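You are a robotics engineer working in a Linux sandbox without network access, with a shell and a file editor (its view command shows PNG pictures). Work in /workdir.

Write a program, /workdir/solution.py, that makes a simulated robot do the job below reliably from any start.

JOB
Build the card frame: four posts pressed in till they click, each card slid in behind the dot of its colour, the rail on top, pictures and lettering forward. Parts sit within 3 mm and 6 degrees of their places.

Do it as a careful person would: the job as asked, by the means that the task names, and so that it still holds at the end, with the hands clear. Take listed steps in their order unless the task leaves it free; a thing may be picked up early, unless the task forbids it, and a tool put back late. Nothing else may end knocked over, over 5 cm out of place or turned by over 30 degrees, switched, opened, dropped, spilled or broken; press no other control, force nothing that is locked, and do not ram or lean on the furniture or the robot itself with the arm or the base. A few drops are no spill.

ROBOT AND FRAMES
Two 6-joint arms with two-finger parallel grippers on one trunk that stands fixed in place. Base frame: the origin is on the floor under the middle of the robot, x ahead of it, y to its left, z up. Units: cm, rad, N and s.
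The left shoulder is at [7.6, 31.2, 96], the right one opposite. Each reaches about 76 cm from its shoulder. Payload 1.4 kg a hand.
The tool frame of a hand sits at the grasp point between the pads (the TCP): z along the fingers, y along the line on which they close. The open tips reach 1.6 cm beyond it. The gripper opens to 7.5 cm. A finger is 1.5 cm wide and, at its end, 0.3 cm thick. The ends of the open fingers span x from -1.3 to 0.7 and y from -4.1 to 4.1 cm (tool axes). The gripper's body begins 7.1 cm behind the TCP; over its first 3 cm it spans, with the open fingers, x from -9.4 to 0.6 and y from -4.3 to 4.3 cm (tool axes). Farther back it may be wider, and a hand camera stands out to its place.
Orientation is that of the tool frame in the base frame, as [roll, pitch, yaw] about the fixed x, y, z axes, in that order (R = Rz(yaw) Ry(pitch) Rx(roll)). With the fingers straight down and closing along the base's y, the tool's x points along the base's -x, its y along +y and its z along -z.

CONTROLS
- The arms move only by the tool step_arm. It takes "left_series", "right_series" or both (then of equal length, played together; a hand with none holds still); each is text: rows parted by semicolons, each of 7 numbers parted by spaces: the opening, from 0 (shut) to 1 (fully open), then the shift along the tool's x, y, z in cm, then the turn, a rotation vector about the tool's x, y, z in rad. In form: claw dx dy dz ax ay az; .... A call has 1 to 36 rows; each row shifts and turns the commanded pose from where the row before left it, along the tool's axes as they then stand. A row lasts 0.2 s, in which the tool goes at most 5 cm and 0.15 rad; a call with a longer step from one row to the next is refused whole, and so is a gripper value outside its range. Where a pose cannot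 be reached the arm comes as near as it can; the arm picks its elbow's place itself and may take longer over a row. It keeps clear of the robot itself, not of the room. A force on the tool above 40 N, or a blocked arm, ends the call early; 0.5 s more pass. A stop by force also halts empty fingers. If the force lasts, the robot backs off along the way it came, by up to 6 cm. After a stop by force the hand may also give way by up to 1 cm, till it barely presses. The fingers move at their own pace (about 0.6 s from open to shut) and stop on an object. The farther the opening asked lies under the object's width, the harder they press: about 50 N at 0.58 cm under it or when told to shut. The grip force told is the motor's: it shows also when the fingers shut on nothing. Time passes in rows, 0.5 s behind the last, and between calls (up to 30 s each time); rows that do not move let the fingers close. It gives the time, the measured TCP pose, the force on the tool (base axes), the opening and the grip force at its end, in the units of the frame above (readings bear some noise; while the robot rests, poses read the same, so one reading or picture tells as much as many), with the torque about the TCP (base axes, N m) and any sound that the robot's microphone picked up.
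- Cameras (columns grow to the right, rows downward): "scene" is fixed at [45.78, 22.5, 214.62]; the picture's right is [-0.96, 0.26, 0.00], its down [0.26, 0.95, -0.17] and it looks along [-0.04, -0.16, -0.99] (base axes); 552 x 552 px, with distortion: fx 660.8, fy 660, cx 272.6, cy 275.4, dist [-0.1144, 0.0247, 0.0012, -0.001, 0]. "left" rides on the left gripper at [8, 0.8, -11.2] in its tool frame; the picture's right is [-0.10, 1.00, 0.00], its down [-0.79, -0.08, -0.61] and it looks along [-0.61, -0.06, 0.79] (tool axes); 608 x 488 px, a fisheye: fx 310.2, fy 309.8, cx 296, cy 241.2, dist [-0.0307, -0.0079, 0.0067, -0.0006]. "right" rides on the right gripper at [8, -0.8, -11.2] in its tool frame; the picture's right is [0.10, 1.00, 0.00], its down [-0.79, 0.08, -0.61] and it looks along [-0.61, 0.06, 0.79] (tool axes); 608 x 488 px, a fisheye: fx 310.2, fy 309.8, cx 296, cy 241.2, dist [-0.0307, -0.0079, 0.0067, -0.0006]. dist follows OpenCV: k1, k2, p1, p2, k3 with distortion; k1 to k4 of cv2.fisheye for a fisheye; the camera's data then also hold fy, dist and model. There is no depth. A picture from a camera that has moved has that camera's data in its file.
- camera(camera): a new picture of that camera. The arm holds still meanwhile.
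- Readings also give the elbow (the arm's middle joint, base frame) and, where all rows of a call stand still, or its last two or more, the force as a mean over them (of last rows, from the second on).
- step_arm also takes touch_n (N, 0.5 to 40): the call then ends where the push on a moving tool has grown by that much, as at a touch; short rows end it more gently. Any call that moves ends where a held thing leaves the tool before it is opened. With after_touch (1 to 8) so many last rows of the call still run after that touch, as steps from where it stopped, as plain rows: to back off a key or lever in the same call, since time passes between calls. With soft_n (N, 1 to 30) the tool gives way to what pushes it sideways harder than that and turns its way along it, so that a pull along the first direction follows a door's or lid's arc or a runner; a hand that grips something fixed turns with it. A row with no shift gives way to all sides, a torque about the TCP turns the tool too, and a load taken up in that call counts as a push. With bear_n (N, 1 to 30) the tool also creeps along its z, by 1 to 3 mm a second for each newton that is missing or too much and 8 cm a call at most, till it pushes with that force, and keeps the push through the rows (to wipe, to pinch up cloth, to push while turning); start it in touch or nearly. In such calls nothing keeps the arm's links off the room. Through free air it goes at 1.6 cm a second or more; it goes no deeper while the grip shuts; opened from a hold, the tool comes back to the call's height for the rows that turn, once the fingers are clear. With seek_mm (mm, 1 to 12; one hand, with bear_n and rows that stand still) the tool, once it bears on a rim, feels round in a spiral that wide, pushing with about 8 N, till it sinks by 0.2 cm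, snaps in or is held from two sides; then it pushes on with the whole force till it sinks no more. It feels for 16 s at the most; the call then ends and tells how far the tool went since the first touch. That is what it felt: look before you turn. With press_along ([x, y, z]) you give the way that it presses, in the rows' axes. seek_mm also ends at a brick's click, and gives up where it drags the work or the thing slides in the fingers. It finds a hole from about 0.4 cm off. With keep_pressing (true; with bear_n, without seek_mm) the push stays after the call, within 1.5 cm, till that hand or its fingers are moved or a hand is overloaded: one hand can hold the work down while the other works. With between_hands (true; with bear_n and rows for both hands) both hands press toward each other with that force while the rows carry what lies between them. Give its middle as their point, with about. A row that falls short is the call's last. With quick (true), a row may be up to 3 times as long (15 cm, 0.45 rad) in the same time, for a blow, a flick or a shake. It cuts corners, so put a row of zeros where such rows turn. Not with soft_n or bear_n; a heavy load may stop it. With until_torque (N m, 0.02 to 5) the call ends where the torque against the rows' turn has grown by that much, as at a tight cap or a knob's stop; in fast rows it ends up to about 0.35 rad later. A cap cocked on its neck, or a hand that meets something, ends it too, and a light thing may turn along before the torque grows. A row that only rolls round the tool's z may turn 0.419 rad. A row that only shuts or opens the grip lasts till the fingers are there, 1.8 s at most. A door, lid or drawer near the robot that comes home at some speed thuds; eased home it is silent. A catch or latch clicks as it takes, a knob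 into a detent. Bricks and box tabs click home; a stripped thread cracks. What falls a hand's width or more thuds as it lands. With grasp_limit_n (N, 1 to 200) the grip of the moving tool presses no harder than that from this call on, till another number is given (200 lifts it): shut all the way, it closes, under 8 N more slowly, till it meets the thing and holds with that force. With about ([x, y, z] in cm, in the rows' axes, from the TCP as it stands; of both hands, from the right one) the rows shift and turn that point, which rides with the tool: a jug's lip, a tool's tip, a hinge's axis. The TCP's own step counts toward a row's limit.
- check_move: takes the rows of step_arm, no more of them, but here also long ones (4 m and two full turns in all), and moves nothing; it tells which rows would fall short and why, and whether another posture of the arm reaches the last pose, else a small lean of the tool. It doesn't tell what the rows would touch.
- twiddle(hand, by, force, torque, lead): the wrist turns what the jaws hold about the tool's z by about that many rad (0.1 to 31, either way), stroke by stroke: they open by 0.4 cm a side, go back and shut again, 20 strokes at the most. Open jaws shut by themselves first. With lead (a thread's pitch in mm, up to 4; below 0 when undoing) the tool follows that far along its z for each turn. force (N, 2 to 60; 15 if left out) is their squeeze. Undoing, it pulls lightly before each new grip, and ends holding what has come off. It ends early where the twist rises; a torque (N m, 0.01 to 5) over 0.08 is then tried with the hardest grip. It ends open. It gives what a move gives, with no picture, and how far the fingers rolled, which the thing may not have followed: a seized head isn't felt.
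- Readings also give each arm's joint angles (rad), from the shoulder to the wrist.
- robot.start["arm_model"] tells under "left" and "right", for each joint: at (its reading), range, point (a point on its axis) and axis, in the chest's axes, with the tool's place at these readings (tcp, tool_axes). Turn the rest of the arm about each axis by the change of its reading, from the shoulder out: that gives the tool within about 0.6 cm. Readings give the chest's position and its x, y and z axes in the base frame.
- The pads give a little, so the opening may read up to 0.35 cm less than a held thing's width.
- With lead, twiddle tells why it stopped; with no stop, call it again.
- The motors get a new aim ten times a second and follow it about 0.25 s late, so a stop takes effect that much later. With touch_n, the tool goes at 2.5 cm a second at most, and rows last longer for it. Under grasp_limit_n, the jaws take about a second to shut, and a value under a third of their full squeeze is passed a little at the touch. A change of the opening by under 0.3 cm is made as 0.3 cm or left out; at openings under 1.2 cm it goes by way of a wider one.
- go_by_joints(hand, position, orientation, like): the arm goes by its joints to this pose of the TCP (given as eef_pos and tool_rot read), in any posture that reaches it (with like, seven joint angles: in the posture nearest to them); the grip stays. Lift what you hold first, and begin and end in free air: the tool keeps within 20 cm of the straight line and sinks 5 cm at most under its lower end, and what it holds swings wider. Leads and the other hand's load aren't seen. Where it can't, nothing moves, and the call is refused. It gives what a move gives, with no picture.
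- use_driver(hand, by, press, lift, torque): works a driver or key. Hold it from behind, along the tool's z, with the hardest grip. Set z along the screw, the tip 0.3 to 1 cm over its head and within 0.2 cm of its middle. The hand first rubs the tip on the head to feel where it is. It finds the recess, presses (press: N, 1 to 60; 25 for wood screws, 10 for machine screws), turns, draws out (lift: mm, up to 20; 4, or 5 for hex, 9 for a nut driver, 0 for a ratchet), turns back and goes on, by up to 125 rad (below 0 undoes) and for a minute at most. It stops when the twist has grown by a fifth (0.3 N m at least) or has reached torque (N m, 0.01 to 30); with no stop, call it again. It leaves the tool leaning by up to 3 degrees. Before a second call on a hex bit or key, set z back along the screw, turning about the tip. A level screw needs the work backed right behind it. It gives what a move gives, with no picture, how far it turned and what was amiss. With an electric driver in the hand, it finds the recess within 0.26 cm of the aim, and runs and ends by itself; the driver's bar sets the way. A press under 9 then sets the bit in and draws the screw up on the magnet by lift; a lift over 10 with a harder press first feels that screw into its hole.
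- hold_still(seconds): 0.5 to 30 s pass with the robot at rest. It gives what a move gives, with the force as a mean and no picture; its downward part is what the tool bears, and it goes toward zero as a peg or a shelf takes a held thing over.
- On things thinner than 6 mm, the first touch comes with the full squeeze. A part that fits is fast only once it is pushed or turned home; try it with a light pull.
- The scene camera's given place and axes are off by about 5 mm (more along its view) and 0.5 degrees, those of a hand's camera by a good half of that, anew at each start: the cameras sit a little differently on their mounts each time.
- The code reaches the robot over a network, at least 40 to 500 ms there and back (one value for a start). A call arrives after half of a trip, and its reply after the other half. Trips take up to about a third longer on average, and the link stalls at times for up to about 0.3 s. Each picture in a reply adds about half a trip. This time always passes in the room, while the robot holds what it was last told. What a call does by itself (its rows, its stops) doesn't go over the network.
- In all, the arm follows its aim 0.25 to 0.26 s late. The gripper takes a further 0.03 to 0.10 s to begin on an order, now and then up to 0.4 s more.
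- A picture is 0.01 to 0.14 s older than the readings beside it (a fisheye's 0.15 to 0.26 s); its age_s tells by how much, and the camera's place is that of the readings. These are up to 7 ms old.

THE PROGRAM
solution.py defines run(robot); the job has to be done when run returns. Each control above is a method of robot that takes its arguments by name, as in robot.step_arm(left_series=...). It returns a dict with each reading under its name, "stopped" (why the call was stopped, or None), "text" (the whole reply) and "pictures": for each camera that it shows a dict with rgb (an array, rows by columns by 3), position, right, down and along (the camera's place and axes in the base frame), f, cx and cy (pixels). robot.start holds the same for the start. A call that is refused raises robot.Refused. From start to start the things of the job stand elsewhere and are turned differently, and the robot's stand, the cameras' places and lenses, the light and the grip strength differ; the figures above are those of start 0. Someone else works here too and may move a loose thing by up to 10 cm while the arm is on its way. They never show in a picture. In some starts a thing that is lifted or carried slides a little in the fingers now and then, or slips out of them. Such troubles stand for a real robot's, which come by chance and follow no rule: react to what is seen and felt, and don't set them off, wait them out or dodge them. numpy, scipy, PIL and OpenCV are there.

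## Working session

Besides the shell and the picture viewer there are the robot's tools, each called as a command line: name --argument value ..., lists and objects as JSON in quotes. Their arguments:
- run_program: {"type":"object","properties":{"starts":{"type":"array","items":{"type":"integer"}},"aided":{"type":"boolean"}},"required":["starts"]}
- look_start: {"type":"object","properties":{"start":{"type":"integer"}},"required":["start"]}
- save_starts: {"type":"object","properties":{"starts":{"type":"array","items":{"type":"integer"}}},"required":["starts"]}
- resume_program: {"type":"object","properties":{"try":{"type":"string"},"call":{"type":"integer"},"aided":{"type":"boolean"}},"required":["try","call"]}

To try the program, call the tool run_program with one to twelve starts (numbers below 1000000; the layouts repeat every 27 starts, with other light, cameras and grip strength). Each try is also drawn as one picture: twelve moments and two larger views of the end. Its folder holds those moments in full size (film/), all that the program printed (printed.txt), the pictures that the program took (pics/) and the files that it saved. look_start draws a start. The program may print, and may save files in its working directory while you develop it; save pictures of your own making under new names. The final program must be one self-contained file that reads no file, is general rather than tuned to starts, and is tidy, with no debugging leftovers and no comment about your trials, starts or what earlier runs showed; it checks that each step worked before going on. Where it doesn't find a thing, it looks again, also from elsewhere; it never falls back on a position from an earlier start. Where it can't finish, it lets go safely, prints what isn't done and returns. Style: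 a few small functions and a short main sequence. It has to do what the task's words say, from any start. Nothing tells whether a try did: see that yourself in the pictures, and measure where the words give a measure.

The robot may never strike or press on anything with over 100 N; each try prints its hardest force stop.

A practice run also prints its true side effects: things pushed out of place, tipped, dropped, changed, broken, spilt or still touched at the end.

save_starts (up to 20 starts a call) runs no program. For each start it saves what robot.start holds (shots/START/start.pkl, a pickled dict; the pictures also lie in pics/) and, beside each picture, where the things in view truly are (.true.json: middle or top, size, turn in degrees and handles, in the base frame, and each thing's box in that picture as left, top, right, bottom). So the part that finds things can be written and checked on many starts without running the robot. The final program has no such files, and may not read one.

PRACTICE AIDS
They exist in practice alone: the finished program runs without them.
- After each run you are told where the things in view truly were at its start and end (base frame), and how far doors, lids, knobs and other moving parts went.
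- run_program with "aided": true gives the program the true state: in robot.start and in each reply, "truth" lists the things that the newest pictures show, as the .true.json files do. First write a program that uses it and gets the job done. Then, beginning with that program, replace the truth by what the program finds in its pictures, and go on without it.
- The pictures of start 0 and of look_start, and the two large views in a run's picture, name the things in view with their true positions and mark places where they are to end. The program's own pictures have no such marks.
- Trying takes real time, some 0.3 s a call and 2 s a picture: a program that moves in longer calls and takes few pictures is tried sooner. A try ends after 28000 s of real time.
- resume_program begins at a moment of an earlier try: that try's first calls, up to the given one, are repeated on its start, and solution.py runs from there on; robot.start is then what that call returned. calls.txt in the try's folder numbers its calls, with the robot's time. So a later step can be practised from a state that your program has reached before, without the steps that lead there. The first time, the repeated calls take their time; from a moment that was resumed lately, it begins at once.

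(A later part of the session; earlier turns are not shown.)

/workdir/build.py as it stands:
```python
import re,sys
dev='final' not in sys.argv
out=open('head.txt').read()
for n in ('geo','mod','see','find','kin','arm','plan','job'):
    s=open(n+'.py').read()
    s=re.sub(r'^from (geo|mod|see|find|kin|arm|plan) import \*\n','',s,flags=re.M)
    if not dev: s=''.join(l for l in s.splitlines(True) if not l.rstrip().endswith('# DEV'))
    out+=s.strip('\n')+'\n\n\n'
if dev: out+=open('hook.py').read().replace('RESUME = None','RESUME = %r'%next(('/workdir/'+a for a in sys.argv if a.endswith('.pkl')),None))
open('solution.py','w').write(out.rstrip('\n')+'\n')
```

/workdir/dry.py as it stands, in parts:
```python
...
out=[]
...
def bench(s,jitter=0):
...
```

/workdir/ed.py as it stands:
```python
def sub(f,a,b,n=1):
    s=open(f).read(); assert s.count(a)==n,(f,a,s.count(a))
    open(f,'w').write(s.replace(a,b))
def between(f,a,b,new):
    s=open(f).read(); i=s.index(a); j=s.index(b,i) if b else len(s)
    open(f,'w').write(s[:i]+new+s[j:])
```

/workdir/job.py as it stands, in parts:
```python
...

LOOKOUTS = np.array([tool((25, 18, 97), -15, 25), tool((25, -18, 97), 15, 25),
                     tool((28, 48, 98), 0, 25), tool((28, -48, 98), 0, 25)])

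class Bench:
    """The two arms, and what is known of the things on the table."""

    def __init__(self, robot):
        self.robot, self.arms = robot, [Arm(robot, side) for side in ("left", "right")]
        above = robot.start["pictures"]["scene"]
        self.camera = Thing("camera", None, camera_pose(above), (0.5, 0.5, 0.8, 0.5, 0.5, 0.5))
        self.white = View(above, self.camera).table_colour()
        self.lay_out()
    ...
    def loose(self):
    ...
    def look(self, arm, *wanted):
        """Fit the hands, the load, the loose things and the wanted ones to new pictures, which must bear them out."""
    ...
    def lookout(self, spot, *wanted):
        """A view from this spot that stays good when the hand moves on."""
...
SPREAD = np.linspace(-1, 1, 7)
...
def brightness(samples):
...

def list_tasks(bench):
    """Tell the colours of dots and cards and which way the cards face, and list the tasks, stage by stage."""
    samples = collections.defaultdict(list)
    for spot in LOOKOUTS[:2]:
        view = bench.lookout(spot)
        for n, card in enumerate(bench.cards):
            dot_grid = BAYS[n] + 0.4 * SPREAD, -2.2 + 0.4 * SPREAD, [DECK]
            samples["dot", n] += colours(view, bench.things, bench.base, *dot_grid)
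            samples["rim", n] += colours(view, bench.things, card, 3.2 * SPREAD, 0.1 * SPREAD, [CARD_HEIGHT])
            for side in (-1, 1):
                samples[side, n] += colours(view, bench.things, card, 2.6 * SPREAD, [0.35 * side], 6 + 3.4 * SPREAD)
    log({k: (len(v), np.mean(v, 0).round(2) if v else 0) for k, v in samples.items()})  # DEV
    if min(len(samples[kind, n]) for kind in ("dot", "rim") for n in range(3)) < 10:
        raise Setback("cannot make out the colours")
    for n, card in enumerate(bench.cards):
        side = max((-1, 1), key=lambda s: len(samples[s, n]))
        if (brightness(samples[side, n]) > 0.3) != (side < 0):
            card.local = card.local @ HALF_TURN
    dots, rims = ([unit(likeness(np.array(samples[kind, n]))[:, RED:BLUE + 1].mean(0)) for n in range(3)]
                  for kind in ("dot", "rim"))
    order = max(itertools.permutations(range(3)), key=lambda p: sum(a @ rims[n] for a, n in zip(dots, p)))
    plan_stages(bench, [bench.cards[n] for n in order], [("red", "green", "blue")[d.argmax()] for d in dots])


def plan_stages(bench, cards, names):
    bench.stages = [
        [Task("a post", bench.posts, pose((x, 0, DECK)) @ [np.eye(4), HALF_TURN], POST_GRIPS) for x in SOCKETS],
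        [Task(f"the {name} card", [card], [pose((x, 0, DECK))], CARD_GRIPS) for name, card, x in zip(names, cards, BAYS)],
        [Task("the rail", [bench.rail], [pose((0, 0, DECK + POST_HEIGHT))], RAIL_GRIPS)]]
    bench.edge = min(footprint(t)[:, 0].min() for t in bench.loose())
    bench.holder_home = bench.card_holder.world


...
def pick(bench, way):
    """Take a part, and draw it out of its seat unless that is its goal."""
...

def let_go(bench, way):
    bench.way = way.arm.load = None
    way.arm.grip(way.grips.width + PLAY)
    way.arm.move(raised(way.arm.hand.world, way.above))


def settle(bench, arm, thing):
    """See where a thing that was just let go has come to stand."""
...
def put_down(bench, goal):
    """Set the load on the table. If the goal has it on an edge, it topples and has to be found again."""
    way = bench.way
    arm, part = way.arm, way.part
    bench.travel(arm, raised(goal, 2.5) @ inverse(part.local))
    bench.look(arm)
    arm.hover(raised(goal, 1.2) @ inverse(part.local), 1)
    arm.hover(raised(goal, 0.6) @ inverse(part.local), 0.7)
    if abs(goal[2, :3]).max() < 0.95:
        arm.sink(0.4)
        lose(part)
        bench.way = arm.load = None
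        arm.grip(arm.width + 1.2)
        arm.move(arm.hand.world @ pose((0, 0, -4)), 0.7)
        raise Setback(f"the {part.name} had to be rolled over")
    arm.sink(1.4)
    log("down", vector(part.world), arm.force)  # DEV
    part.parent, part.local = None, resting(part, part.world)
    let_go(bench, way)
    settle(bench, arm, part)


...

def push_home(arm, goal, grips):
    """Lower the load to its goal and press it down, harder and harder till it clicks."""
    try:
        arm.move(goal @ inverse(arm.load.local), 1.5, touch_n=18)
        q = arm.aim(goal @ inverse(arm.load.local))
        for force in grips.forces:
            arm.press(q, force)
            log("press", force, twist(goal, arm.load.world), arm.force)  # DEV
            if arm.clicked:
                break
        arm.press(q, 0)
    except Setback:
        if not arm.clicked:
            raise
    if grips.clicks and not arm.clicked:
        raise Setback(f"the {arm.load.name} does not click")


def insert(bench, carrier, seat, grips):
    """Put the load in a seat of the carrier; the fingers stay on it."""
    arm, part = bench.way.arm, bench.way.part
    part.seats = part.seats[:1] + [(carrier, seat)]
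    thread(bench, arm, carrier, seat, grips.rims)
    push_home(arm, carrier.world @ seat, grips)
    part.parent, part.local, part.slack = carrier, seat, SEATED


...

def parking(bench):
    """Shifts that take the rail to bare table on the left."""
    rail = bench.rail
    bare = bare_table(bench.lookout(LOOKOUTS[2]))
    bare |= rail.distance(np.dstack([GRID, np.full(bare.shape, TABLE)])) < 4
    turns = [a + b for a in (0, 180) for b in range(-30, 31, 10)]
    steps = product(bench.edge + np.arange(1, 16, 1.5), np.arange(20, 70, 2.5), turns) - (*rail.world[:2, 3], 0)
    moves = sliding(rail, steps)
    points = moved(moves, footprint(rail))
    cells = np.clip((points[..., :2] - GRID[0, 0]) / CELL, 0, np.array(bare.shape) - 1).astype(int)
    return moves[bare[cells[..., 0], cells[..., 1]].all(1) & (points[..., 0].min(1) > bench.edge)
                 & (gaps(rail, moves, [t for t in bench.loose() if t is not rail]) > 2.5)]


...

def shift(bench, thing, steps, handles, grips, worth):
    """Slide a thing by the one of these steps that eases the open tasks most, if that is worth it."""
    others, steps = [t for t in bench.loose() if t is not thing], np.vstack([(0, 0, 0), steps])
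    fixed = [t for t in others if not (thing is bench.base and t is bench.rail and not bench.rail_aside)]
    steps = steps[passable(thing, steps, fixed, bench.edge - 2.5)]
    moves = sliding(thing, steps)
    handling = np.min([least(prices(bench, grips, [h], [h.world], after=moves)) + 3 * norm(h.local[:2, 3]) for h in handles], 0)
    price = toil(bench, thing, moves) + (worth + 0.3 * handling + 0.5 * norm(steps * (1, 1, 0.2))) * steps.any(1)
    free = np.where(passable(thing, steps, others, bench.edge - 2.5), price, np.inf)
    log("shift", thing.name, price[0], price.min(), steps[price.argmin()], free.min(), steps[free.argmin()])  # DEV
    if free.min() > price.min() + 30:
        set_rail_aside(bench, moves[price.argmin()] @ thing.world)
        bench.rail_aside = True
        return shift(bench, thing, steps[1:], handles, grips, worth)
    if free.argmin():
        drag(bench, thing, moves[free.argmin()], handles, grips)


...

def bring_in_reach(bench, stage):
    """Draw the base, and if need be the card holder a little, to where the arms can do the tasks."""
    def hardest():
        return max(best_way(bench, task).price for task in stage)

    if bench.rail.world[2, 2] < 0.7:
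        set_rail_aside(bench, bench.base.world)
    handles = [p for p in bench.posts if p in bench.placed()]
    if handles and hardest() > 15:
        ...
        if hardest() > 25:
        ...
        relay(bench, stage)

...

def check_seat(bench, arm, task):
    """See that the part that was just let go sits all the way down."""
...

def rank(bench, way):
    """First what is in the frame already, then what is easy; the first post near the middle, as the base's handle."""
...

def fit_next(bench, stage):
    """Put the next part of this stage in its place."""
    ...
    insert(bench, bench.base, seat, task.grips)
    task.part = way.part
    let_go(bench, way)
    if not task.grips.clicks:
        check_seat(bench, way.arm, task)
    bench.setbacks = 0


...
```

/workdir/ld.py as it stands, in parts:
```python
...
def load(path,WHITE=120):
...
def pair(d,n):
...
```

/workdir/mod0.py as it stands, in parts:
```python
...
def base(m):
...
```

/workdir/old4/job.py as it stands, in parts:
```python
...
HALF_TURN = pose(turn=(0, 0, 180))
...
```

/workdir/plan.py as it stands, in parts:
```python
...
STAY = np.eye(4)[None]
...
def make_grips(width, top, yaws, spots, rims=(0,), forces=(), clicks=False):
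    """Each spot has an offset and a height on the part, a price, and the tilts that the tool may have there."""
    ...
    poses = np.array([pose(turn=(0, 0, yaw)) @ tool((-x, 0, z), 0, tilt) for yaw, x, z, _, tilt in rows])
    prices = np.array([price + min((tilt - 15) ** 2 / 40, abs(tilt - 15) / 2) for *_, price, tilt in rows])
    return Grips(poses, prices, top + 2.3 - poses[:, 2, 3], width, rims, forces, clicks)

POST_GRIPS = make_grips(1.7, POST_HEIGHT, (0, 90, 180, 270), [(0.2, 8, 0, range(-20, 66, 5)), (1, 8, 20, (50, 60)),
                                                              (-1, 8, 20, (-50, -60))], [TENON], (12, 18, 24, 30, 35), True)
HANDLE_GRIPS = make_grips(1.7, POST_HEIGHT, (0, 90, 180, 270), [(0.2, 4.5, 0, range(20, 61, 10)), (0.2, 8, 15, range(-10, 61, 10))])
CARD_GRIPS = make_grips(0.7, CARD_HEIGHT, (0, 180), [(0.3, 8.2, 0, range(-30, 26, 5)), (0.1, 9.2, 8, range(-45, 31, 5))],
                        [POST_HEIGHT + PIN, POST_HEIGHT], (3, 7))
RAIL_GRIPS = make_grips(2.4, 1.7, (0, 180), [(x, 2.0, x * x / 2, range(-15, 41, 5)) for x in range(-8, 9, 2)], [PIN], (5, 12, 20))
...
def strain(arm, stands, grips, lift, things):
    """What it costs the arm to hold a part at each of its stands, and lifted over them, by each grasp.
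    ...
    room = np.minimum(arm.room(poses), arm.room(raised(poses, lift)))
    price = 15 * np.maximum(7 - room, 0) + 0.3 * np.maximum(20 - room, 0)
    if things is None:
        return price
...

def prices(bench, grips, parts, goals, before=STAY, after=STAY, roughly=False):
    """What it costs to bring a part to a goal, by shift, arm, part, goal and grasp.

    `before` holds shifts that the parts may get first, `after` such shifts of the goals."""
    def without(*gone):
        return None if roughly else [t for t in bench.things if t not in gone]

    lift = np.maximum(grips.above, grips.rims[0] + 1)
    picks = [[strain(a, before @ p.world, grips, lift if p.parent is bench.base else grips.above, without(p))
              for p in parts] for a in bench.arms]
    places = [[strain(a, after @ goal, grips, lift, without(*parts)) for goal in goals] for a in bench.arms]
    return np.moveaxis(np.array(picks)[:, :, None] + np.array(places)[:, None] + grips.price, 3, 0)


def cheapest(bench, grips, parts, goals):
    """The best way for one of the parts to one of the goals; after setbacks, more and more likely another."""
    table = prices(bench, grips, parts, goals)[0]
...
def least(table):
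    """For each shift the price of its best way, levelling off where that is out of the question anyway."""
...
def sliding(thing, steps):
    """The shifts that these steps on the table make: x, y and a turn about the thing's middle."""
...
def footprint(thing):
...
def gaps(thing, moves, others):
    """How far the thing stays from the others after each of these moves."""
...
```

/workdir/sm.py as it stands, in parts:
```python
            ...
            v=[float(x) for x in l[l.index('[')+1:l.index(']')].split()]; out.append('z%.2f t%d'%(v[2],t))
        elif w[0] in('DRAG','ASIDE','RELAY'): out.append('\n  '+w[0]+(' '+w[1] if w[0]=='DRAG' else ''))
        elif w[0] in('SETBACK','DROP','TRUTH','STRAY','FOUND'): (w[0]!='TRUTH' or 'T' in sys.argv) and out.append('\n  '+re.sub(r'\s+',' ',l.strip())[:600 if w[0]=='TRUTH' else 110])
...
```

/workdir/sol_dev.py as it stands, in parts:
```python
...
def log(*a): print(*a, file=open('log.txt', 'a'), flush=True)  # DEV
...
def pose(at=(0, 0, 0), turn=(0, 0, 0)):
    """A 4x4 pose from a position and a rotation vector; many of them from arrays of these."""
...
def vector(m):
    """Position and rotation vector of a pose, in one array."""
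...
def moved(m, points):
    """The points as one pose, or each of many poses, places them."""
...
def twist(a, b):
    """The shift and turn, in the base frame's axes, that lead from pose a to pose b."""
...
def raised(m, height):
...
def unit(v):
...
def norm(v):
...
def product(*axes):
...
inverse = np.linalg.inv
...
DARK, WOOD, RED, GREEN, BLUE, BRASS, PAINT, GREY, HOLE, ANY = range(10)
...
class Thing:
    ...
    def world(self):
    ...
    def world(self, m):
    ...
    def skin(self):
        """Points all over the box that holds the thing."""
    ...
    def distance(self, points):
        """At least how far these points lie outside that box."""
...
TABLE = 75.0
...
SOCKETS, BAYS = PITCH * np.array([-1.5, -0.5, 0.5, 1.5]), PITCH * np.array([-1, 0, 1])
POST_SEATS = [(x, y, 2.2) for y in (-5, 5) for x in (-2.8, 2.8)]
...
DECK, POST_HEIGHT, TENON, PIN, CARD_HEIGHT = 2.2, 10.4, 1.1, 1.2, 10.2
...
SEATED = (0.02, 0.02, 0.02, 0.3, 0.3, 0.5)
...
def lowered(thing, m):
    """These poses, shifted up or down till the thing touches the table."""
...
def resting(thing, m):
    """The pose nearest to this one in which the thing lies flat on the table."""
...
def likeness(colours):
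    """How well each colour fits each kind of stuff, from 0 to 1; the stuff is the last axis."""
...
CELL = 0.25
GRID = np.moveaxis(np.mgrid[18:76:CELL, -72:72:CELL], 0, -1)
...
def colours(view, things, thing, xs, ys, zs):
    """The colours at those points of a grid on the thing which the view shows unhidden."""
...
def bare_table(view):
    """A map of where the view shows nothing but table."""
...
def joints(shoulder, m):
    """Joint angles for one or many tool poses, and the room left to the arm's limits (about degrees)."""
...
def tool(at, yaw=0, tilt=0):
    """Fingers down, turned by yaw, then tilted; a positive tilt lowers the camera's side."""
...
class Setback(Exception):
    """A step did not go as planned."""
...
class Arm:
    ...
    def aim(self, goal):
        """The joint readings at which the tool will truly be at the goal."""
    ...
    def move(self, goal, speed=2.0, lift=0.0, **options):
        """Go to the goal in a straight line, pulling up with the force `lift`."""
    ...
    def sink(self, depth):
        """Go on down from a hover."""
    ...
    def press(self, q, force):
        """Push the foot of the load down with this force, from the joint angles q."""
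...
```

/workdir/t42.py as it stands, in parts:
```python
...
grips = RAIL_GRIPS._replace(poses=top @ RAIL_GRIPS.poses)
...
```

```bash
cd /workdir && cat > e.py <<'EOF'
from ed import *
# lookouts, colours
between('job.py','LOOKOUTS =','class Bench','''LOOKOUTS = np.array([tool((25, 18, 97), -15, 25), tool((25, -18, 97), 15, 25), tool((28, 48, 98), 0, 25),
                     tool((28, -48, 98), 0, 25), tool((32, -14, 99), -15, 45), tool((32, 14, 99), 15, 45)])


''')
between('job.py','def list_tasks','def plan_stages','''def sample_colours(bench):
    """The colours of each dot, and of each card's rim and two faces, from as many lookouts as that takes."""
    samples = collections.defaultdict(list)
    for spot in LOOKOUTS[[0, 1, 4, 3, 5]]:
        view = bench.lookout(spot)
        for n, card in enumerate(bench.cards):
            dot_grid = BAYS[n] + 0.4 * SPREAD, -2.2 + 0.4 * SPREAD, [DECK]
            samples["dot", n] += colours(view, bench.things, bench.base, *dot_grid)
            samples["rim", n] += colours(view, bench.things, card, 3.2 * SPREAD, 0.1 * SPREAD, [CARD_HEIGHT])
            for side in (-1, 1):
                samples[side, n] += colours(view, bench.things, card, 2.6 * SPREAD, [0.35 * side], 6 + 3.4 * SPREAD)
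        log({k: (len(v), np.mean(v, 0).round(2) if v else 0) for k, v in samples.items()})  # DEV
        if all(min(len(samples["dot", n]), len(samples["rim", n]), len(samples[-1, n] + samples[1, n])) > 12
               for n in range(3)):
            return samples
    raise Setback("cannot make out the colours")


def list_tasks(bench):
    """Tell the colours of dots and cards and which way the cards face, and list the tasks, stage by stage."""
    samples = sample_colours(bench)
    for n, card in enumerate(bench.cards):
        side = max((-1, 1), key=lambda s: len(samples[s, n]))
        if (brightness(samples[side, n]) > 0.3) != (side < 0):
            card.local = card.local @ HALF_TURN
    dots, rims = ([unit(likeness(np.array(samples[kind, n]))[:, RED:BLUE + 1].mean(0)) for n in range(3)]
                  for kind in ("dot", "rim"))
    order = max(itertools.permutations(range(3)), key=lambda p: sum(a @ rims[n] for a, n in zip(dots, p)))
    plan_stages(bench, [bench.cards[n] for n in order], [("red", "green", "blue")[d.argmax()] for d in dots])


''')
# pressing
between('job.py','def push_home','def insert','''def push_home(arm, goal, grips):
    """Lower the load to its goal and press it down, harder and harder till it clicks."""
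    try:
        arm.move(goal @ inverse(arm.load.local), 1.5, touch_n=18)
        q = arm.aim(goal @ inverse(arm.load.local))
        for force in grips.forces:
            arm.press(q, force)
            log("press", force, twist(goal, arm.load.world), arm.force)  # DEV
            if arm.clicked:
                break
        arm.press(q, 0)
    except Setback:
        if not grips.clicks:    # a post may be wedged by now: it has to stay where it is
            raise


''')
sub('job.py','''    task.part = way.part
    let_go(bench, way)
    if not task.grips.clicks:
        check_seat(bench, way.arm, task)
    bench.setbacks = 0
''','''    let_go(bench, way)
    if not task.grips.clicks:
        check_seat(bench, way.arm, way.part)
    elif not way.arm.clicked:
        raise Setback("the post has not clicked")
    task.part, bench.setbacks = way.part, 0
''')
between('job.py','def check_seat','def rank','''def check_seat(bench, arm, part):
    """See that the part that was just let go sits all the way down."""
    seat, part.slack = part.local, (0.05, 0.05, 0.3, 0.5, 0.5, 0.5)
    bench.look(arm, part)
    log("placed", vector(inverse(seat) @ part.local))  # DEV
    if abs(moved(inverse(seat) @ part.local, part.skin()) - part.skin())[:, 2].max() > 0.3:
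        raise Setback(f"the {part.name} does not sit right")
    part.local, part.slack = seat, SEATED


''')
# planning
between('plan.py','POST_GRIPS =','CARD_GRIPS =','''QUARTERS = (0, 90, 180, 270)
POST_GRIPS = make_grips(1.7, POST_HEIGHT, QUARTERS, [(0.2, 8, 0, range(-20, 66, 5))], [TENON], (12, 18, 24, 30, 35), True)
FALLEN_GRIPS = make_grips(1.7, POST_HEIGHT, QUARTERS, [(1, 8, 0, range(50, 121, 10)), (-1, 8, 0, range(-120, -49, 10))],
                          [TENON], (4,), True)
HANDLE_GRIPS = make_grips(1.7, POST_HEIGHT, QUARTERS, [(0.2, 4.5, 0, range(20, 61, 10)), (0.2, 8, 15, range(-10, 61, 10))])
''')
sub('plan.py','''    prices = np.array([price + min((tilt - 15) ** 2 / 40, abs(tilt - 15) / 2) for *_, price, tilt in rows])''',
'''    prices = np.array([price + min((tilt - 15) ** 2 / 40, abs(tilt - 15) / 2, 25) for *_, price, tilt in rows])''')
sub('plan.py','''    price = 15 * np.maximum(7 - room, 0) + 0.3 * np.maximum(20 - room, 0)
''','''    price = 15 * np.maximum(7 - room, 0) + 0.3 * np.maximum(20 - room, 0) + 1000 * (poses[..., 2, 2] > -0.15)
''')
between('plan.py','def prices','def cheapest','''def prices(bench, grips, parts, goals, before=STAY, after=STAY, roughly=False):
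    """What it costs to bring a part to a goal, by shift, arm, part, goal and grasp.

    `before` holds shifts that the parts may get first, `after` such shifts of the goals.
    If `roughly`, what stands around the shifted places is left out of account."""
    def around(shifts, *gone):
        return None if roughly and shifts is not STAY else [t for t in bench.things if t not in gone]

    lift = np.maximum(grips.above, grips.rims[0] + 1)
    picks = [[strain(a, before @ p.world, grips, lift if p.parent is bench.base else grips.above, around(before, p))
              for p in parts] for a in bench.arms]
    places = [[strain(a, after @ goal, grips, lift, around(after, *parts)) for goal in goals] for a in bench.arms]
    return np.moveaxis(np.array(picks)[:, :, None] + np.array(places)[:, None] + grips.price, 3, 0)


''')
between('job.py','def parking','def shift','''def parking(bench, part, ys, turns):
    """Shifts that take a part to bare table, at one of these places along the table's edge."""
    bare = part.distance(np.dstack([GRID, np.full(GRID.shape[:2], TABLE)])) < 4
    for spot in LOOKOUTS[:4]:
        if ys[0] < spot[1, 3] < ys[-1]:
            bare |= bare_table(bench.lookout(spot))
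    steps = product(bench.edge + np.arange(1, 16, 1.5), ys, turns) - (*moved(part.world, part.middle)[:2], 0)
    moves = sliding(part, steps)
    points = moved(moves, footprint(part))
    cells = np.clip((points[..., :2] - GRID[0, 0]) / CELL, 0, np.array(bare.shape) - 1).astype(int)
    moves = moves[bare[cells[..., 0], cells[..., 1]].all(1) & (points[..., 0].min(1) > bench.edge)
                  & (gaps(part, moves, [t for t in bench.loose() if t is not part]) > 2.5)]
    if not len(moves):
        raise Setback(f"there is no room to set the {part.name} aside")
    return moves


def set_aside(bench, part, grips, goals, later):
    """Lay a part down at that one of the goals which costs least, now and later."""
    now = least(prices(bench, grips, [part], [np.eye(4)], after=goals, roughly=True))
    ways = [(cheapest(bench, grips, [part], [goals[n]]), later[n]) for n in np.argsort(now + later)[:30]]
    way, then = min(ways, key=lambda pair: pair[0].price + pair[1])
    log("ASIDE", part.name, len(goals), vector(way.goal), way.price, then, way.arm.side, vector(way.grasp))  # DEV
    pick(bench, way)
    put_down(bench, way.goal)


def set_rail_aside(bench, frame):
    """Lay the rail where it can be brought onto a frame at `frame` from; if it is not upright, tipped that way."""
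    rail, flat = bench.rail, resting(bench.rail, bench.rail.world)
    moves = parking(bench, rail, np.arange(20, 70, 2.5), [a + b for a in (0, 180) for b in range(-30, 31, 10)])
    up = np.round(flat[2, :3])
    roll = np.degrees(np.arctan2(up[1], up[2]))
    top = pose(rail.middle + up * (abs(up) @ rail.half), (-roll, 0, 0)) @ pose((0, 0, -rail.high[2]))
    tip = np.sign(roll) * (52 if up[1] else 70)
    tipped, upright = lowered(rail, flat @ pose(turn=[(-tip, 0, 0), (-roll, 0, 0)]))
    later = least(prices(bench, RAIL_GRIPS, [rail], frame @ bench.stages[-1][0].seats,
                         moves @ upright @ inverse(rail.world), roughly=True)) + 0.2 * moves[:, 1] @ flat[:, 3]
    set_aside(bench, rail, RAIL_GRIPS._replace(poses=top @ RAIL_GRIPS.poses), moves @ raised(tipped, 0.7 * bool(tip)), later)


def stand_up(bench, post):
    """Stand a fallen post in a free socket; if no grip does well for that, lay it down more handily first."""
    sockets = [(bench.post_holder, seat) for seat in POST_SEATS] + [(bench.base, (x, 0, DECK)) for x in SOCKETS]
    sockets = [(carrier, pose(seat, (0, 0, turn))) for carrier, seat in sockets for turn in (0, 180)
               if all(norm(p.world[:3, 3] - moved(carrier.world, seat)) > 1 for p in bench.posts)]
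    goals = np.array([carrier.world @ seat for carrier, seat in sockets])
    if cheapest(bench, FALLEN_GRIPS, [post], goals).price > 70:
        spots = parking(bench, post, range(-55, 66, 5), range(0, 360, 20)) @ resting(post, post.world)
        later = least(prices(bench, FALLEN_GRIPS, [post], goals, spots @ inverse(post.world), roughly=True))
        set_aside(bench, post, FALLEN_GRIPS, spots, later)
    way = cheapest(bench, FALLEN_GRIPS, [post], goals)
    log("STAND", vector(post.world), vector(way.goal), way.price, way.arm.side, vector(way.grasp))  # DEV
    pick(bench, way)
    insert(bench, *sockets[norm(goals - way.goal).sum(1).argmin()], FALLEN_GRIPS)
    let_go(bench, way)


''')
sub('job.py','''        arm.sink(0.4)
''','''        arm.sink(1.0)
''')
sub('job.py','''    if bench.rail.world[2, 2] < 0.7:
        set_rail_aside(bench, bench.base.world)
''','')
sub('job.py','''def fit_next(bench, stage):''','''def tidy_up(bench):
    """Set upright what has fallen over."""
    if bench.rail.world[2, 2] < 0.7:
        set_rail_aside(bench, bench.base.world)
    for post in bench.posts:
        if post.parent is None:
            stand_up(bench, post)


def fit_next(bench, stage):''')
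sub('job.py','''        bring_in_reach(bench, stage)
    keep''','''        tidy_up(bench)
        bring_in_reach(bench, stage)
    keep''')
sub('sm.py',"('DRAG','ASIDE','RELAY')","('DRAG','ASIDE','RELAY','STAND')")
sub('sm.py',"if w[0]=='DRAG' else ''","if w[0] in('DRAG','ASIDE') else ''")
EOF
python3 e.py && python3 build.py && cat > t41.py <<'EOF'
import sys
sys.argv=sys.argv[:1]
from dry import *
rng=np.random.default_rng(0)
print([a for a in (joints(np.array((6,30*np.sign(l[1,3]),96)),l)[1] for l in LOOKOUTS)])
def put2(b,g):
    w=b.way; out.append('park%s(%d %d:%d)'%(w.arm.side,*g[:2,3],w.price)); w.part.local=g; b.way=None
J.put_down=put2
for s in (3,9,5,11,26,14):
    row=[]; t0=time.time()
    while len(row)<8:
        b=bench(s); plan_stages(b,b.cards,'abc'); p=b.posts[0]
        J.bare_table=lambda v:(GRID[...,0]<b.edge+21)&(GRID[...,0]>b.edge-1)&(abs(GRID[...,1])<62)
        lie=p.lies[rng.integers(2)]
        at=(b.edge+rng.uniform(2,26),rng.uniform(-20,35),0)
        p.parent=None; p.local=lowered(p,pose(at,(0,0,rng.uniform(0,360)))@lie@pose(-p.middle))
        if min(t.distance(moved(p.world,p.skin())).min() for t in b.things if t is not p)<0.3: continue
        out.clear(); stand_up(b,p)
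        row.append('[%d %d] '%at[:2]+' '.join(out)+p.parent.name[0])
    print(s,round(b.edge),' | '.join(row),'%.0f'%(time.time()-t0),flush=True)
EOF
python3 t41.py
```

```text
[np.float64(34.229851039020296), np.float64(34.229851039020296), np.float64(30.97240121648747), np.float64(30.97240121648747), np.float64(40.81769983085122), np.float64(40.81769983085122)]
3 36 [57 30] parkL(37 55:80) L25/70b | [60 0] !! parkR(44 -45:403) R22/60b | [60 4] !! parkL(44 45:265) L22/60b | [60 5] !! parkL(38 59:286) L25/70b | [38 27] parkL(48 51:110) L22/60b | [57 30] parkL(45 51:114) L22/60b | [48 25] parkL(44 45:79) L22/60b | [56 27] parkL(44 45:28) L22/60b 16
9 41 [58 19] !! parkL(43 45:157) L33/80b | [44 34] L27/-50p | [61 33] parkL(49 40:42) L22/60p | [64 22] !! parkL(48 35:243) L22/60p | [58 30] L22/60p | [62 34] !! parkL(48 40:121) L22/60p | [52 33] parkL(46 40:35) L25/70b | [60 30] !! parkL(42 60:265) L22/60p 13
5 35 [39 18] parkL(48 60:115) L22/60p | [60 -14] parkR(50 -52:26) R22/60b | [41 31] L27/80b | [60 19] !! parkL(48 55:290) L22/60p | [60 26] parkL(39 45:110) L25/70b | [60 16] !! parkL(42 50:151) L25/70b | [41 -13] parkR(40 -40:25) R22/60b | [52 17] parkL(53 46:115) L23/60p 15
11 34 [46 26] L27/80b | [56 31] L54/80b | [57 32] parkL(37 40:25) L25/70p | [58 4] !! parkL(50 40:197) L22/60p | [47 34] L25/80b | [56 -2] R53/60p | [53 11] parkL(37 40:114) L22/60p | [42 30] L26/70p 8
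26 36 [57 12] !! parkL(38 40:128) L66/-60p | [43 -12] R26/60b | [47 33] L22/60p | [56 6] !! parkL(41 40:132) L92/80b | [48 32] parkL(39 40:25) L71/80b | [58 28] parkL(39 50:116) L22/60p | [48 34] L59/-50p | [55 30] parkL(50 45:28) L25/70b 11
14 39 [60 -13] !! parkR(48 -40:127) R22/60b | [59 26] parkL(47 50:77) L27/70b | [64 2] !! parkR(40 -50:507) R92/80b | [45 -18] parkR(44 -50:102) R25/80b | [60 -13] !! parkR(40 -55:226) R25/70b | [61 -12] parkR(40 -59:119) R22/60b | [62 22] !! parkL(50 40:287) L27/70b | [64 27] L41/-50b 14
```

```bash
cd /workdir && grep -n "KEEP\|SETB" runs/030_start20/log.txt | head -5 | cut -c1-80; grep -n " 37\.[0-9] s" runs/030_start20/calls.txt; grep -n " 96\.[0-9] s" runs/030_start12/calls.txt;  python3 build.py runs/030_start20/state_37.pkl
```

```text
12:KEEP state_20.pkl
13:KEEP state_20.pkl
23:SETBACK the right arm was stopped (stopped in row 12 (right hand): the held t
24:KEEP state_37.pkl
33:KEEP state_51.pkl
23:23 37.6 s step_arm
56:56 96.3 s step_arm
```

resume_program --try "030_start20" --call 23 --aided true

```text
start 20: the program ran to its end; ended at 580 s after 321 calls; force stops 0; side effects: none; picture: runs/031_start20/film.png
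truly, at the start (base frame, cm): frame base middle [47.3, -8.9, 76.1], turned 73.0 degrees; prize card middle [48.4, -33.3, 81.1], turned -74.0 degrees; prize card middle [42.0, -32.6, 81.1], turned -74.0 degrees; prize card middle [36.8, -36.5, 81.1], turned -74.0 degrees; frame rail middle [34.1, -7.3, 75.8], turned -93.0 degrees; grooved post middle [34.3, 17.8, 82.4], turned -77.0 degrees; grooved post middle [44.1, 20.0, 82.4], turned -77.0 degrees; grooved post middle [35.6, 12.3, 82.4], turned -77.0 degrees; grooved post middle [45.3, 14.6, 82.4], turned -77.0 degrees; card holder middle [42.3, -33.8, 76.3], turned -74.0 degrees; block battery middle [58.5, -23.5, 75.8], turned -90.0 degrees; plastic drawer tag middle [57.0, -33.0, 75.3], turned -90.0 degrees; battery tester test button middle [62.7, -14.0, 77.8], slid to -0.0 (shut 0.0, open 0.3); tag printer clear button middle [62.4, -33.2, 78.8], slid to -0.0 (shut 0.0, open 0.3); block battery middle [63.5, -23.5, 75.8], turned -90.0 degrees; tag printer m button middle [65.2, -31.7, 78.8], slid to -0.0 (shut 0.0, open 0.3)
truly, at the end (base frame, cm): frame base middle [41.6, -10.6, 76.1], turned 88.0 degrees; prize card middle [41.2, -19.0, 82.3], turned 88.0 degrees; prize card middle [41.6, -10.7, 82.3], turned 88.0 degrees; prize card middle [41.9, -2.3, 82.3], turned 88.0 degrees; frame rail middle [41.6, -10.7, 88.5], turned 87.0 degrees; grooved post middle [42.1, 1.9, 82.5], turned -92.0 degrees; grooved post middle [41.7, -6.5, 82.5], turned -93.0 degrees; grooved post middle [41.4, -14.8, 82.5], turned -92.0 degrees; grooved post middle [41.0, -23.2, 82.5], turned -93.0 degrees; card holder middle [42.3, -33.8, 76.3], turned -74.0 degrees; plastic drawer tag middle [57.0, -41.0, 75.3],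 turned -90.0 degrees; post holder middle [39.8, 16.2, 76.1], turned -77.0 degrees; quarter coin middle [59.3, -53.4, 75.5], turned 4.0 degrees; tag printer print button middle [62.4, -44.8, 78.8], slid to -0.0 (shut 0.0, open 0.3); plastic drawer tag middle [57.0, -33.0, 75.3], turned -90.0 degrees; transfer coaster middle [61.5, 48.0, 76.0], turned -3.0 degrees
truly, parts that move: battery tester test button slides from 0 (shut) to 3 (open) mm: -0 at the start, -0 to -0 on the way, -0 at the end; tag printer clear button slides from 0 (shut) to 3 (open) mm: -0 at the start, -0 to -0 on the way, -0 at the end; tag printer m button slides from 0 (shut) to 3 (open) mm: -0 at the start, -0 to -0 on the way, -0 at the end; tag printer print button slides from 0 (shut) to 3 (open) mm: -0 at the start, -0 to -0 on the way, -0 at the end; paint mixer run button slides from 0 (shut) to 3 (open) mm: -0 at the start, -0 to -0 on the way, -0 at the end; tag printer o button slides from 0 (shut) to 3 (open) mm: -0 at the start, -0 to -0 on the way, -0 at the end; tag printer r button slides from 0 (shut) to 3 (open) mm: -0 at the start, -0 to -0 on the way, -0 at the end
```

```bash
cd /workdir && python3 sm.py 031; grep -v "^miss\|^hold\|^hover\|^KEEP" runs/031_start20/log.txt | cut -c1-170 | head -50; python3 build.py runs/030_start12/state_96.pkl
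```

```text
runs/031_start20 | DROP post right [ 44.86 -12.58 88.65 23.7 158.53 -4.23] 37.6 | ASIDE post | STAND. | P-4.2 r p4:.. | P12.6 l p4: h.65>.88SLID[ 0.24 0.01 0.52 -0.02 0.26 -0.04]. | DRAG base | P4.2 l p4:. | P-12.6 r p16:. | R0.0 r p2:. z-0.11 t410 | G-8.4 r p2:.. z-0.06 t468 | B8.4 r p3:. z0.00 t518 | RAIL0.0 r p14:.. z-0.03 t566
DROP post right [ 44.86 -12.58  88.65  23.7  158.53  -4.23] 37.6
TRUTH [('base', 47.3, -8.9, 76.1, 73.0, 0), ('card', 48.4, -33.3, 81.1, -74.0, 0), ('card', 42.0, -32.6, 81.1, -74.0, 0), ('card', 36.8, -36.5, 81.1, -74.0, 0), ('rail', 
look 1 None t0 0.89 1252
look 2 l t46 0.86 1454 jump [-0.06 -0.01 -0.01 -0.15 -0.03  0.08]
look 3 None t0 0.86 1454
look 4 r t51 0.91 1365 jump [-0.05  0.15  0.11 -0.04 -0.05  0.11]
find post [0.68 0.31 0.41 0.75 0.79 0.84 0.84 0.23 0.33 0.09 0.14 0.57 0.57 0.75 0.74 0.08 0.11 0.15 0.17 0.27 0.31 0.54 0.55 0.24 0.27 0.6  0.62 0.48 0.46 0.69 0.69]
look 5 None t0 0.90 1455
look 6 l t60 0.86 1508 jump [ 0.03  0.03 -0.01  0.33  0.12 -0.19]
look 7 r t65 0.90 1452 jump [ 0.09 -0.15 -0.03  0.26 -0.01 -0.16]
look 8 l t69 0.90 691 jump [-0.49  0.03 -0.03 -1.4  -0.55 -0.27]
look 9 r t72 0.88 1021 jump [ 0.03  0.29 -0.01  1.01 -1.54 -0.04]
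ASIDE post 1044 [ 42.09 -45.73  75.85  94.58  48.58 -94.58] 39.01473219815821 17.008603102963583 right [-1.  0.  8.  0. 60.  0.]
look 10 r t77 0.78 303 post 0.86 76 s0.86 jump [ 0.12  0.55  0.54 -0.01 -0.26  0.45]
look 11 r t82 0.77 285 post 0.89 107 s0.88 jump [ 0.15 -0.02 -0.08  0.25 -0.19  0.09]
width 1.94
look 12 r t88 0.77 305 jump [ 0.06 -0.23  0.02  0.04  0.05 -0.06]
grasp off [-0.46 -0.02  0.17 -0.38 -0.13 -0.78]
look 13 r t95 0.88 111 post 0.87 95 s0.85 jump [ 0.2   0.27  0.08 -0.54 -0.63 -0.82]
down [ 42.06 -45.93  75.98  94.31  48.51 -94.77] [0.1 0.6 6.3]
look 14 r t104 0.91 77 post 0.91 77 s0.90 jump [ 0.26  0.23 -0.21  0.14  0.01  0.06]
STAND [ 42.1  -45.87  75.85  94.56  48.6  -94.56] [ 34.65  12.63  77.2    0.     0.   102.55] 22.5 right [ -1.   0.   8.   0. 120.   0.]
look 15 r t107 0.85 242 post 0.89 85 s0.90 jump [ 0.38 -0.06 -0.16  0.77  0.03  0.57]
look 16 r t110 0.81 177 post 0.82 92 s0.82 jump [ 0.05  0.08  0.01  0.46 -0.08 -0.23]
width 1.91
look 17 r t116 0.82 148 jump [-0.08 -0.15 -0.08  0.25  0.04 -0.02]
grasp off [-0.31 -0.01 -0.    0.61  0.41 -0.1 ]
look 18 r t128 0.82 307 post holder 0.77 94 s0.88 post 0.71 68 s0.71 jump [ 0.12 -0.66 -0.2  -0.6  -0.15 -0.04]
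look 19 l t130 0.91 857 post holder 0.91 160 s0.88 post 0.94 83 s0.94 jump [ 0.02 -0.28  0.08 -0.2  -0.41  0.24]
in hand [ -0.94  -0.01   8.26  -0.27 119.76  -0.14]
sunk [-0.1  -0.01  0.54 -0.1  -0.01  0.54] [ 0.6 -0.5  1.5]
look 20 r t140 0.82 306 post holder 0.76 112 s0.84 post 0.78 63 s0.78 jump [ 0.02 -0.08  0.02  0.17  0.07 -0.  ]
look 21 l t130 0.90 718 post holder 0.89 146 s0.87 post 0.93 62 s0.93 jump [-0.01  0.   -0.01 -0.   -0.02  0.06]
seen [-0.05 -0.01  0.56 -0.05 -0.01  0.56] [ -0.96  -0.01   8.26  -0.35 119.57  -0.08]
press 4 [ 0.02 -0.18 -0.07 -0.34  0.3  -0.38] [0.  0.1 4.8]
TASK a post -4.2 right 4.163990300641112 [  0.     0.2    8.   116.4  116.4  -20.53] t 147.2
look 22 r t154 0.90 766 post 0.86 34 s0.87 jump [-0.05 -0.1  -0.02  0.05 -0.05  0.22]
look 23 r t157 0.90 620 post 0.94 39 s0.94 jump [-0.01 -0.1  -0.03 -0.06  0.   -0.06]
width 1.62
look 24 r t163 0.87 577 jump [ 0.03  0.04 -0.   -0.1  -0.    0.05]
grasp off [ 0.04 -0.02  0.19  0.21  0.09  0.06]
look 25 r t168 0.88 683 base 0.94 277 s0.94 post 0.86 78 s0.86 jump [-0.02  0.15  0.07 -0.01 -0.22  0.28]
look 26 l t171 0.79 868 base 0.94 265 s0.94 post 0.93 57 s0.94 jump [ 0.06  0.1  -0.1   0.54 -0.42  0.02]
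in hand [ -0.     0.18   7.79 116.24 116.46 -21.28]
sunk [ 0.05 -0.13  1.05  0.05 -0.13  1.05] [0.1 0.2 4.1]
look 27 r t181 0.90 661 base 0.94 275 s0.94 post 0.91 78 s0.91 jump [ 0.08 -0.29  0.09 -0.03 -0.1  -0.38]
look 28 l t171 0.79 872 base 0.93 261 s0.93 post 0.90 59 s0.91 jump [-0.01  0.01  0.01  0.02  0.03  0.04]
seen [-0.19 -0.32  1.12 -0.19 -0.32  1.12] [  0.     0.18   7.8  116.24 116.53 -21.38]
sunk [0.03 0.03 0.52 0.03 0.03 0.52] [0.  0.  0.9]
look 29 r t189 0.90 639 base 0.94 268 s0.94 post 0.90 81 s0.91 jump [ 0.01  0.   -0.05  0.07  0.05  0.09]
```

resume_program --try "030_start12" --call 56 --aided true

```text
start 12: the program ran to its end; ended at 577 s after 281 calls; force stops 0; side effects: none; picture: runs/032_start12/film.png
truly, at the start (base frame, cm): frame base middle [50.8, 0.5, 76.1], turned 96.0 degrees; prize card middle [53.5, -25.6, 81.1], turned -86.0 degrees; prize card middle [47.3, -23.5, 81.1], turned -86.0 degrees; prize card middle [41.5, -26.3, 81.1], turned -86.0 degrees; frame rail middle [39.1, -1.1, 75.8], turned -82.0 degrees; grooved post middle [40.5, 33.4, 82.4], turned -101.0 degrees; grooved post middle [50.3, 31.5, 82.4], turned -101.0 degrees; grooved post middle [39.4, 27.9, 82.4], turned -101.0 degrees; grooved post middle [49.2, 26.0, 82.4], turned -101.0 degrees; post holder middle [44.9, 29.7, 76.1], turned -101.0 degrees; card holder middle [47.4, -24.7, 76.3], turned -86.0 degrees; colored pencil middle [69.0, 11.4, 83.3], turned 0.0 degrees; cased trading card middle [66.0, 22.5, 75.3], turned -90.0 degrees; colored pencil middle [71.5, 7.1, 83.3], turned 0.0 degrees
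truly, at the end (base frame, cm): frame base middle [37.8, -2.2, 76.1], turned 89.0 degrees; prize card middle [37.7, -10.5, 82.3], turned 89.0 degrees; prize card middle [37.8, -2.1, 82.3], turned 89.0 degrees; prize card middle [37.9, 6.1, 82.3], turned 89.0 degrees; frame rail middle [37.8, -2.2, 88.5], turned 90.0 degrees; grooved post middle [37.7, -14.8, 82.5], turned 89.0 degrees; grooved post middle [37.9, 10.4, 82.5], turned -91.0 degrees; grooved post middle [37.7, -6.4, 82.5], turned -90.0 degrees; grooved post middle [37.8, 2.0, 82.5], turned -91.0 degrees; post holder middle [44.9, 29.7, 76.1], turned -101.0 degrees; card holder middle [47.4, -24.7, 76.3], turned -86.0 degrees
truly, parts that move: battery tester test button slides from 0 (shut) to 3 (open) mm: -0 at the start, -0 to -0 on the way, -0 at the end; paint mixer run button slides from 0 (shut) to 3 (open) mm: -0 at the start, -0 to -0 on the way, -0 at the end; mixer cup turns from 0 (shut) to 360 (open) degrees: 0 at the start, 0 to 0 on the way, 0 at the end; tag printer clear button slides from 0 (shut) to 3 (open) mm: -0 at the start, -0 to -0 on the way, -0 at the end; tag printer m button slides from 0 (shut) to 3 (open) mm: -0 at the start, -0 to -0 on the way, -0 at the end; tag printer o button slides from 0 (shut) to 3 (open) mm: -0 at the start, -0 to -0 on the way, -0 at the end; tag printer print button slides from 0 (shut) to 3 (open) mm: -0 at the start, -0 to -0 on the way, -0 at the end; tag printer r button slides from 0 (shut) to 3 (open) mm: -0 at the start, -0 to -0 on the way, -0 at the end
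Setback: the rail had to be rolled over
```

```bash
cd /workdir && python3 sm.py 032; grep -v "^miss\|^hold\|^hover\|^KEEP" runs/032_start12/log.txt | cut -c1-170 | head -32
```

```text
runs/032_start12 | DROP rail left [ 37.39 0.75 88.37 110.02 127.14 -14.66] 96.3 | ASIDE rail | SETBACK the rail had to be rolled over | DRAG base | P12.6 l p0:. | P-4.2 l p1:. | P-12.6 l p8:.. | DRAG base | R0.0 r p2:. z-0.05 t403 | G-8.4 r p4:. z-0.03 t458 | B8.4 r p17:. z-0.08 t511 | RAIL0.0 l p0:.. z0.03 t563
DROP rail left [ 37.39   0.75  88.37 110.02 127.14 -14.66] 96.3
TRUTH [('base', 50.8, 0.5, 76.1, 96.0, 0), ('card', 53.5, -25.6, 81.1, -86.0, 0), ('card', 47.3, -23.5, 81.1, -86.0, 0), ('card', 41.5, -26.3, 81.1, -86.0, 0), ('rail', 4
find rail [0.68 0.47 0.45 0.49 0.76 0.8  0.54 0.59]
look 1 None t0 0.88 1273
look 2 l t107 0.85 1047 jump [-0.17  0.16 -0.04  0.5  -0.01 -0.05]
plate -1 0 0 nan nan
plate 1 49 26 0.6267331 0.23750678
look 3 l t110 0.82 983 jump [ 0.21 -0.3  -0.02  0.15  0.18 -0.09]
ASIDE rail 440 [ 48.06  52.12  76.44 -34.08  20.75 -60.27] 29.732127073088186 21.40238641546103 left [  0.    -1.5    0.85   5.45 124.72 124.72]
look 4 l t119 0.95 319 rail 0.98 95 s0.98 jump [-0.01 -0.04  0.17  0.14  0.13  0.05]
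look 5 l t121 0.94 244 rail 0.96 74 s0.96 jump [-0.04  0.08 -0.27  0.08  0.09 -0.02]
width 1.63
look 6 l t126 0.92 226 jump [ 0.07  0.02  0.03 -0.1   0.04 -0.02]
grasp off [ 0.18 -0.01  0.1   0.04  0.23 -0.22]
look 7 l t135 0.93 48 rail 0.93 48 s0.92 jump [ 0. -0.  0.  0.  0. -0.]
SETBACK the rail had to be rolled over
TRUTH [('base', 50.8, 0.5, 76.1, 96.0, 0), ('card', 53.5, -25.6, 81.1, -86.0, 0), ('card', 47.3, -23.5, 81.1, -86.0, 0), ('card', 41.5, -26.3, 81.1, -86.0, 0), ('rail', 4
find rail [0.68 0.02 0.49 0.53 0.89 0.93 0.53 0.57 0.38 0.42 0.46 0.5 ]
look 8 None t0 0.90 1229
look 9 l t151 0.85 1077 jump [-0.06  0.05  0.   -0.37  0.36 -0.3 ]
plate -1 49 42 0.48893467 0.23202217
shift base 187.45030770118836 34.17865257264986 [-13.5  -1.5  -8. ] 34.17865257264986 [-13.5  -1.5  -8. ]
DRAG base [50.96  0.6  75.    0.    0.   96.39] [37.46 -0.9  75.    0.    0.   88.39] 3.414129061551867 left [  0.     0.2    4.5  116.4  116.4  -20.53]
look 10 l t157 0.95 651 post 0.97 195 s0.97 jump [ 0.11  0.21  0.22  0.02 -0.2   0.06]
look 11 l t164 0.93 469 post 0.97 65 s0.97 jump [ 0.05  0.05 -0.    0.11 -0.29  0.16]
width 1.61
lag [-1.27 -2.19  0.67  1.21 -2.18 -0.99] [ 6.4 -3.1 -4.9] [ 2.14  0.03  0.5  -0.4  -3.91  2.91]
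lag [-0.94 -1.85  0.02  1.81 -2.47 -1.04] [ 4.6 -1.9 -1.7] [-0.16 -0.06  0.5  -0.53 -4.3  -0.2 ]
lag [-0.71 -1.79 -0.12  1.78 -2.52 -1.05] [ 2.7 -1.  -1.7] [-0.16 -0.04  0.47 -0.42 -4.25 -0.21]
lag [-0.55 -1.56 -0.46  1.91 -2.22 -0.8 ] [ 3.1  0.5 -3.8] [-0.21 -0.06  0.47 -0.54 -4.07 -0.48]
dragged [37.42 -0.76 75.    0.   -0.   88.59]
look 12 l t182 0.91 1062 base 0.93 268 s0.94 jump [-0.03  0.13 -0.23  0.06 -0.32  0.11]
```

```bash
cd /workdir && python3 -c "
import cv2,numpy as np,pickle
ims=[]
for n in (10,11,14,15):
    d=pickle.load(open('runs/031_start20/%03d.pkl'%n,'rb'))
    a=np.ascontiguousarray(np.asarray(d['pic']['rgb'])[:,:,2::-1]); ims.append(a[20:400,130:470])
cv2.imwrite('v/a.png',cv2.resize(np.hstack(ims),None,fx=1.3,fy=1.3,interpolation=cv2.INTER_CUBIC))"; cat ld.py
```

```text
import pickle,sys
from job import *
import geo
def load(path,WHITE=120):
    d=pickle.load(open(path,'rb'))
    class B: pass
    b=B()
    b.base,b.rail=make_base(),make_rail()
    b.post_holder = make_holder("post holder", (5, 7.5, 0.8), POST_SEATS, (1.35, 1.55, 2.2))
    b.card_holder = make_holder("card holder", (5.8, 7.8, 1), CARD_SEATS, (4.3, 1, 2.6))
    b.posts = [make_post(b.post_holder, seat) for seat in POST_SEATS]
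    b.cards = [make_card(b.card_holder, seat) for seat in CARD_SEATS]
    b.things = [b.base, b.rail, b.post_holder, b.card_holder] + b.posts + b.cards
    b.hand=make_hand(); b.fingers=[make_finger(b.hand,s) for s in (-1,1)]
    b.scene=list(b.things)
    if d['hand'] is not None:
        b.hand.world=d['hand']
        for f,s in zip(b.fingers,(-1,1)): f.local=pose((0,s*d['width']/2,0))
        b.scene+= [b.hand]+b.fingers
    by={t.name:t for t in b.things[:4]}; by['hand']=b.hand; by[None]=None
    for t,(n,w,p) in zip(b.things,d['things']):
        t.parent=by[p]; t.world=w
    b.camera=Thing('camera',b.hand if d['hand'] is not None else None,np.eye(4),(0.3,)*6); b.camera.world=d['cam']
    b.view=View(d['pic'],b.camera,d.get('white',WHITE)); b.d=d
    b.load=b.things[d['load']] if d.get('load') is not None else None
    return b
def draw(b,name,o=None):
    o=o or Outline(b.view,b.scene,3)
    view,k=o.view,2
    im = cv2.resize(np.ascontiguousarray(np.asarray(view.data['rgb'])[:, :, :3]), None, fx=k, fy=k, interpolation=cv2.INTER_CUBIC)
    j = (o.weight * np.exp(-o.offset ** 2 / 8)).argmax(1); n = np.arange(len(j))
    for p, d, w in zip((view.pixels(o.point) + .5) * k - .5, o.offset[n, j], o.weight[n, j]):
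        cv2.circle(im, (int(p[0] * 16), int(p[1] * 16)), 16, (0, 0, 255) if w < .12 else (0, 255, 0) if abs(d) < .8 else (255, 0, 0), -1, shift=4)
    cv2.imwrite(name, im[:, :, ::-1])
def pair(d,n):
    a,w=load(d+'/%03d.pkl'%n),load(d+'/%03d.pkl'%(n+1))
    a.scene+=[w.hand]+w.fingers; a.views=[a.view,w.view]; a.watch=w
    return a
def pairs(d):
    L=[l.split() for l in open(d+'/log.txt') if l.startswith('look')]
    for u,v in zip(L,L[1:]):
        if {u[2],v[2]}=={'l','r'} and u[6]=='base' and v[6]=='base' and int(v[1])==int(u[1])+1 and v[10] in('post','card','rail') and pickle.load(open(d+'/%03d.pkl'%int(u[1]),'rb'))['load'] is not None: yield int(u[1])
```

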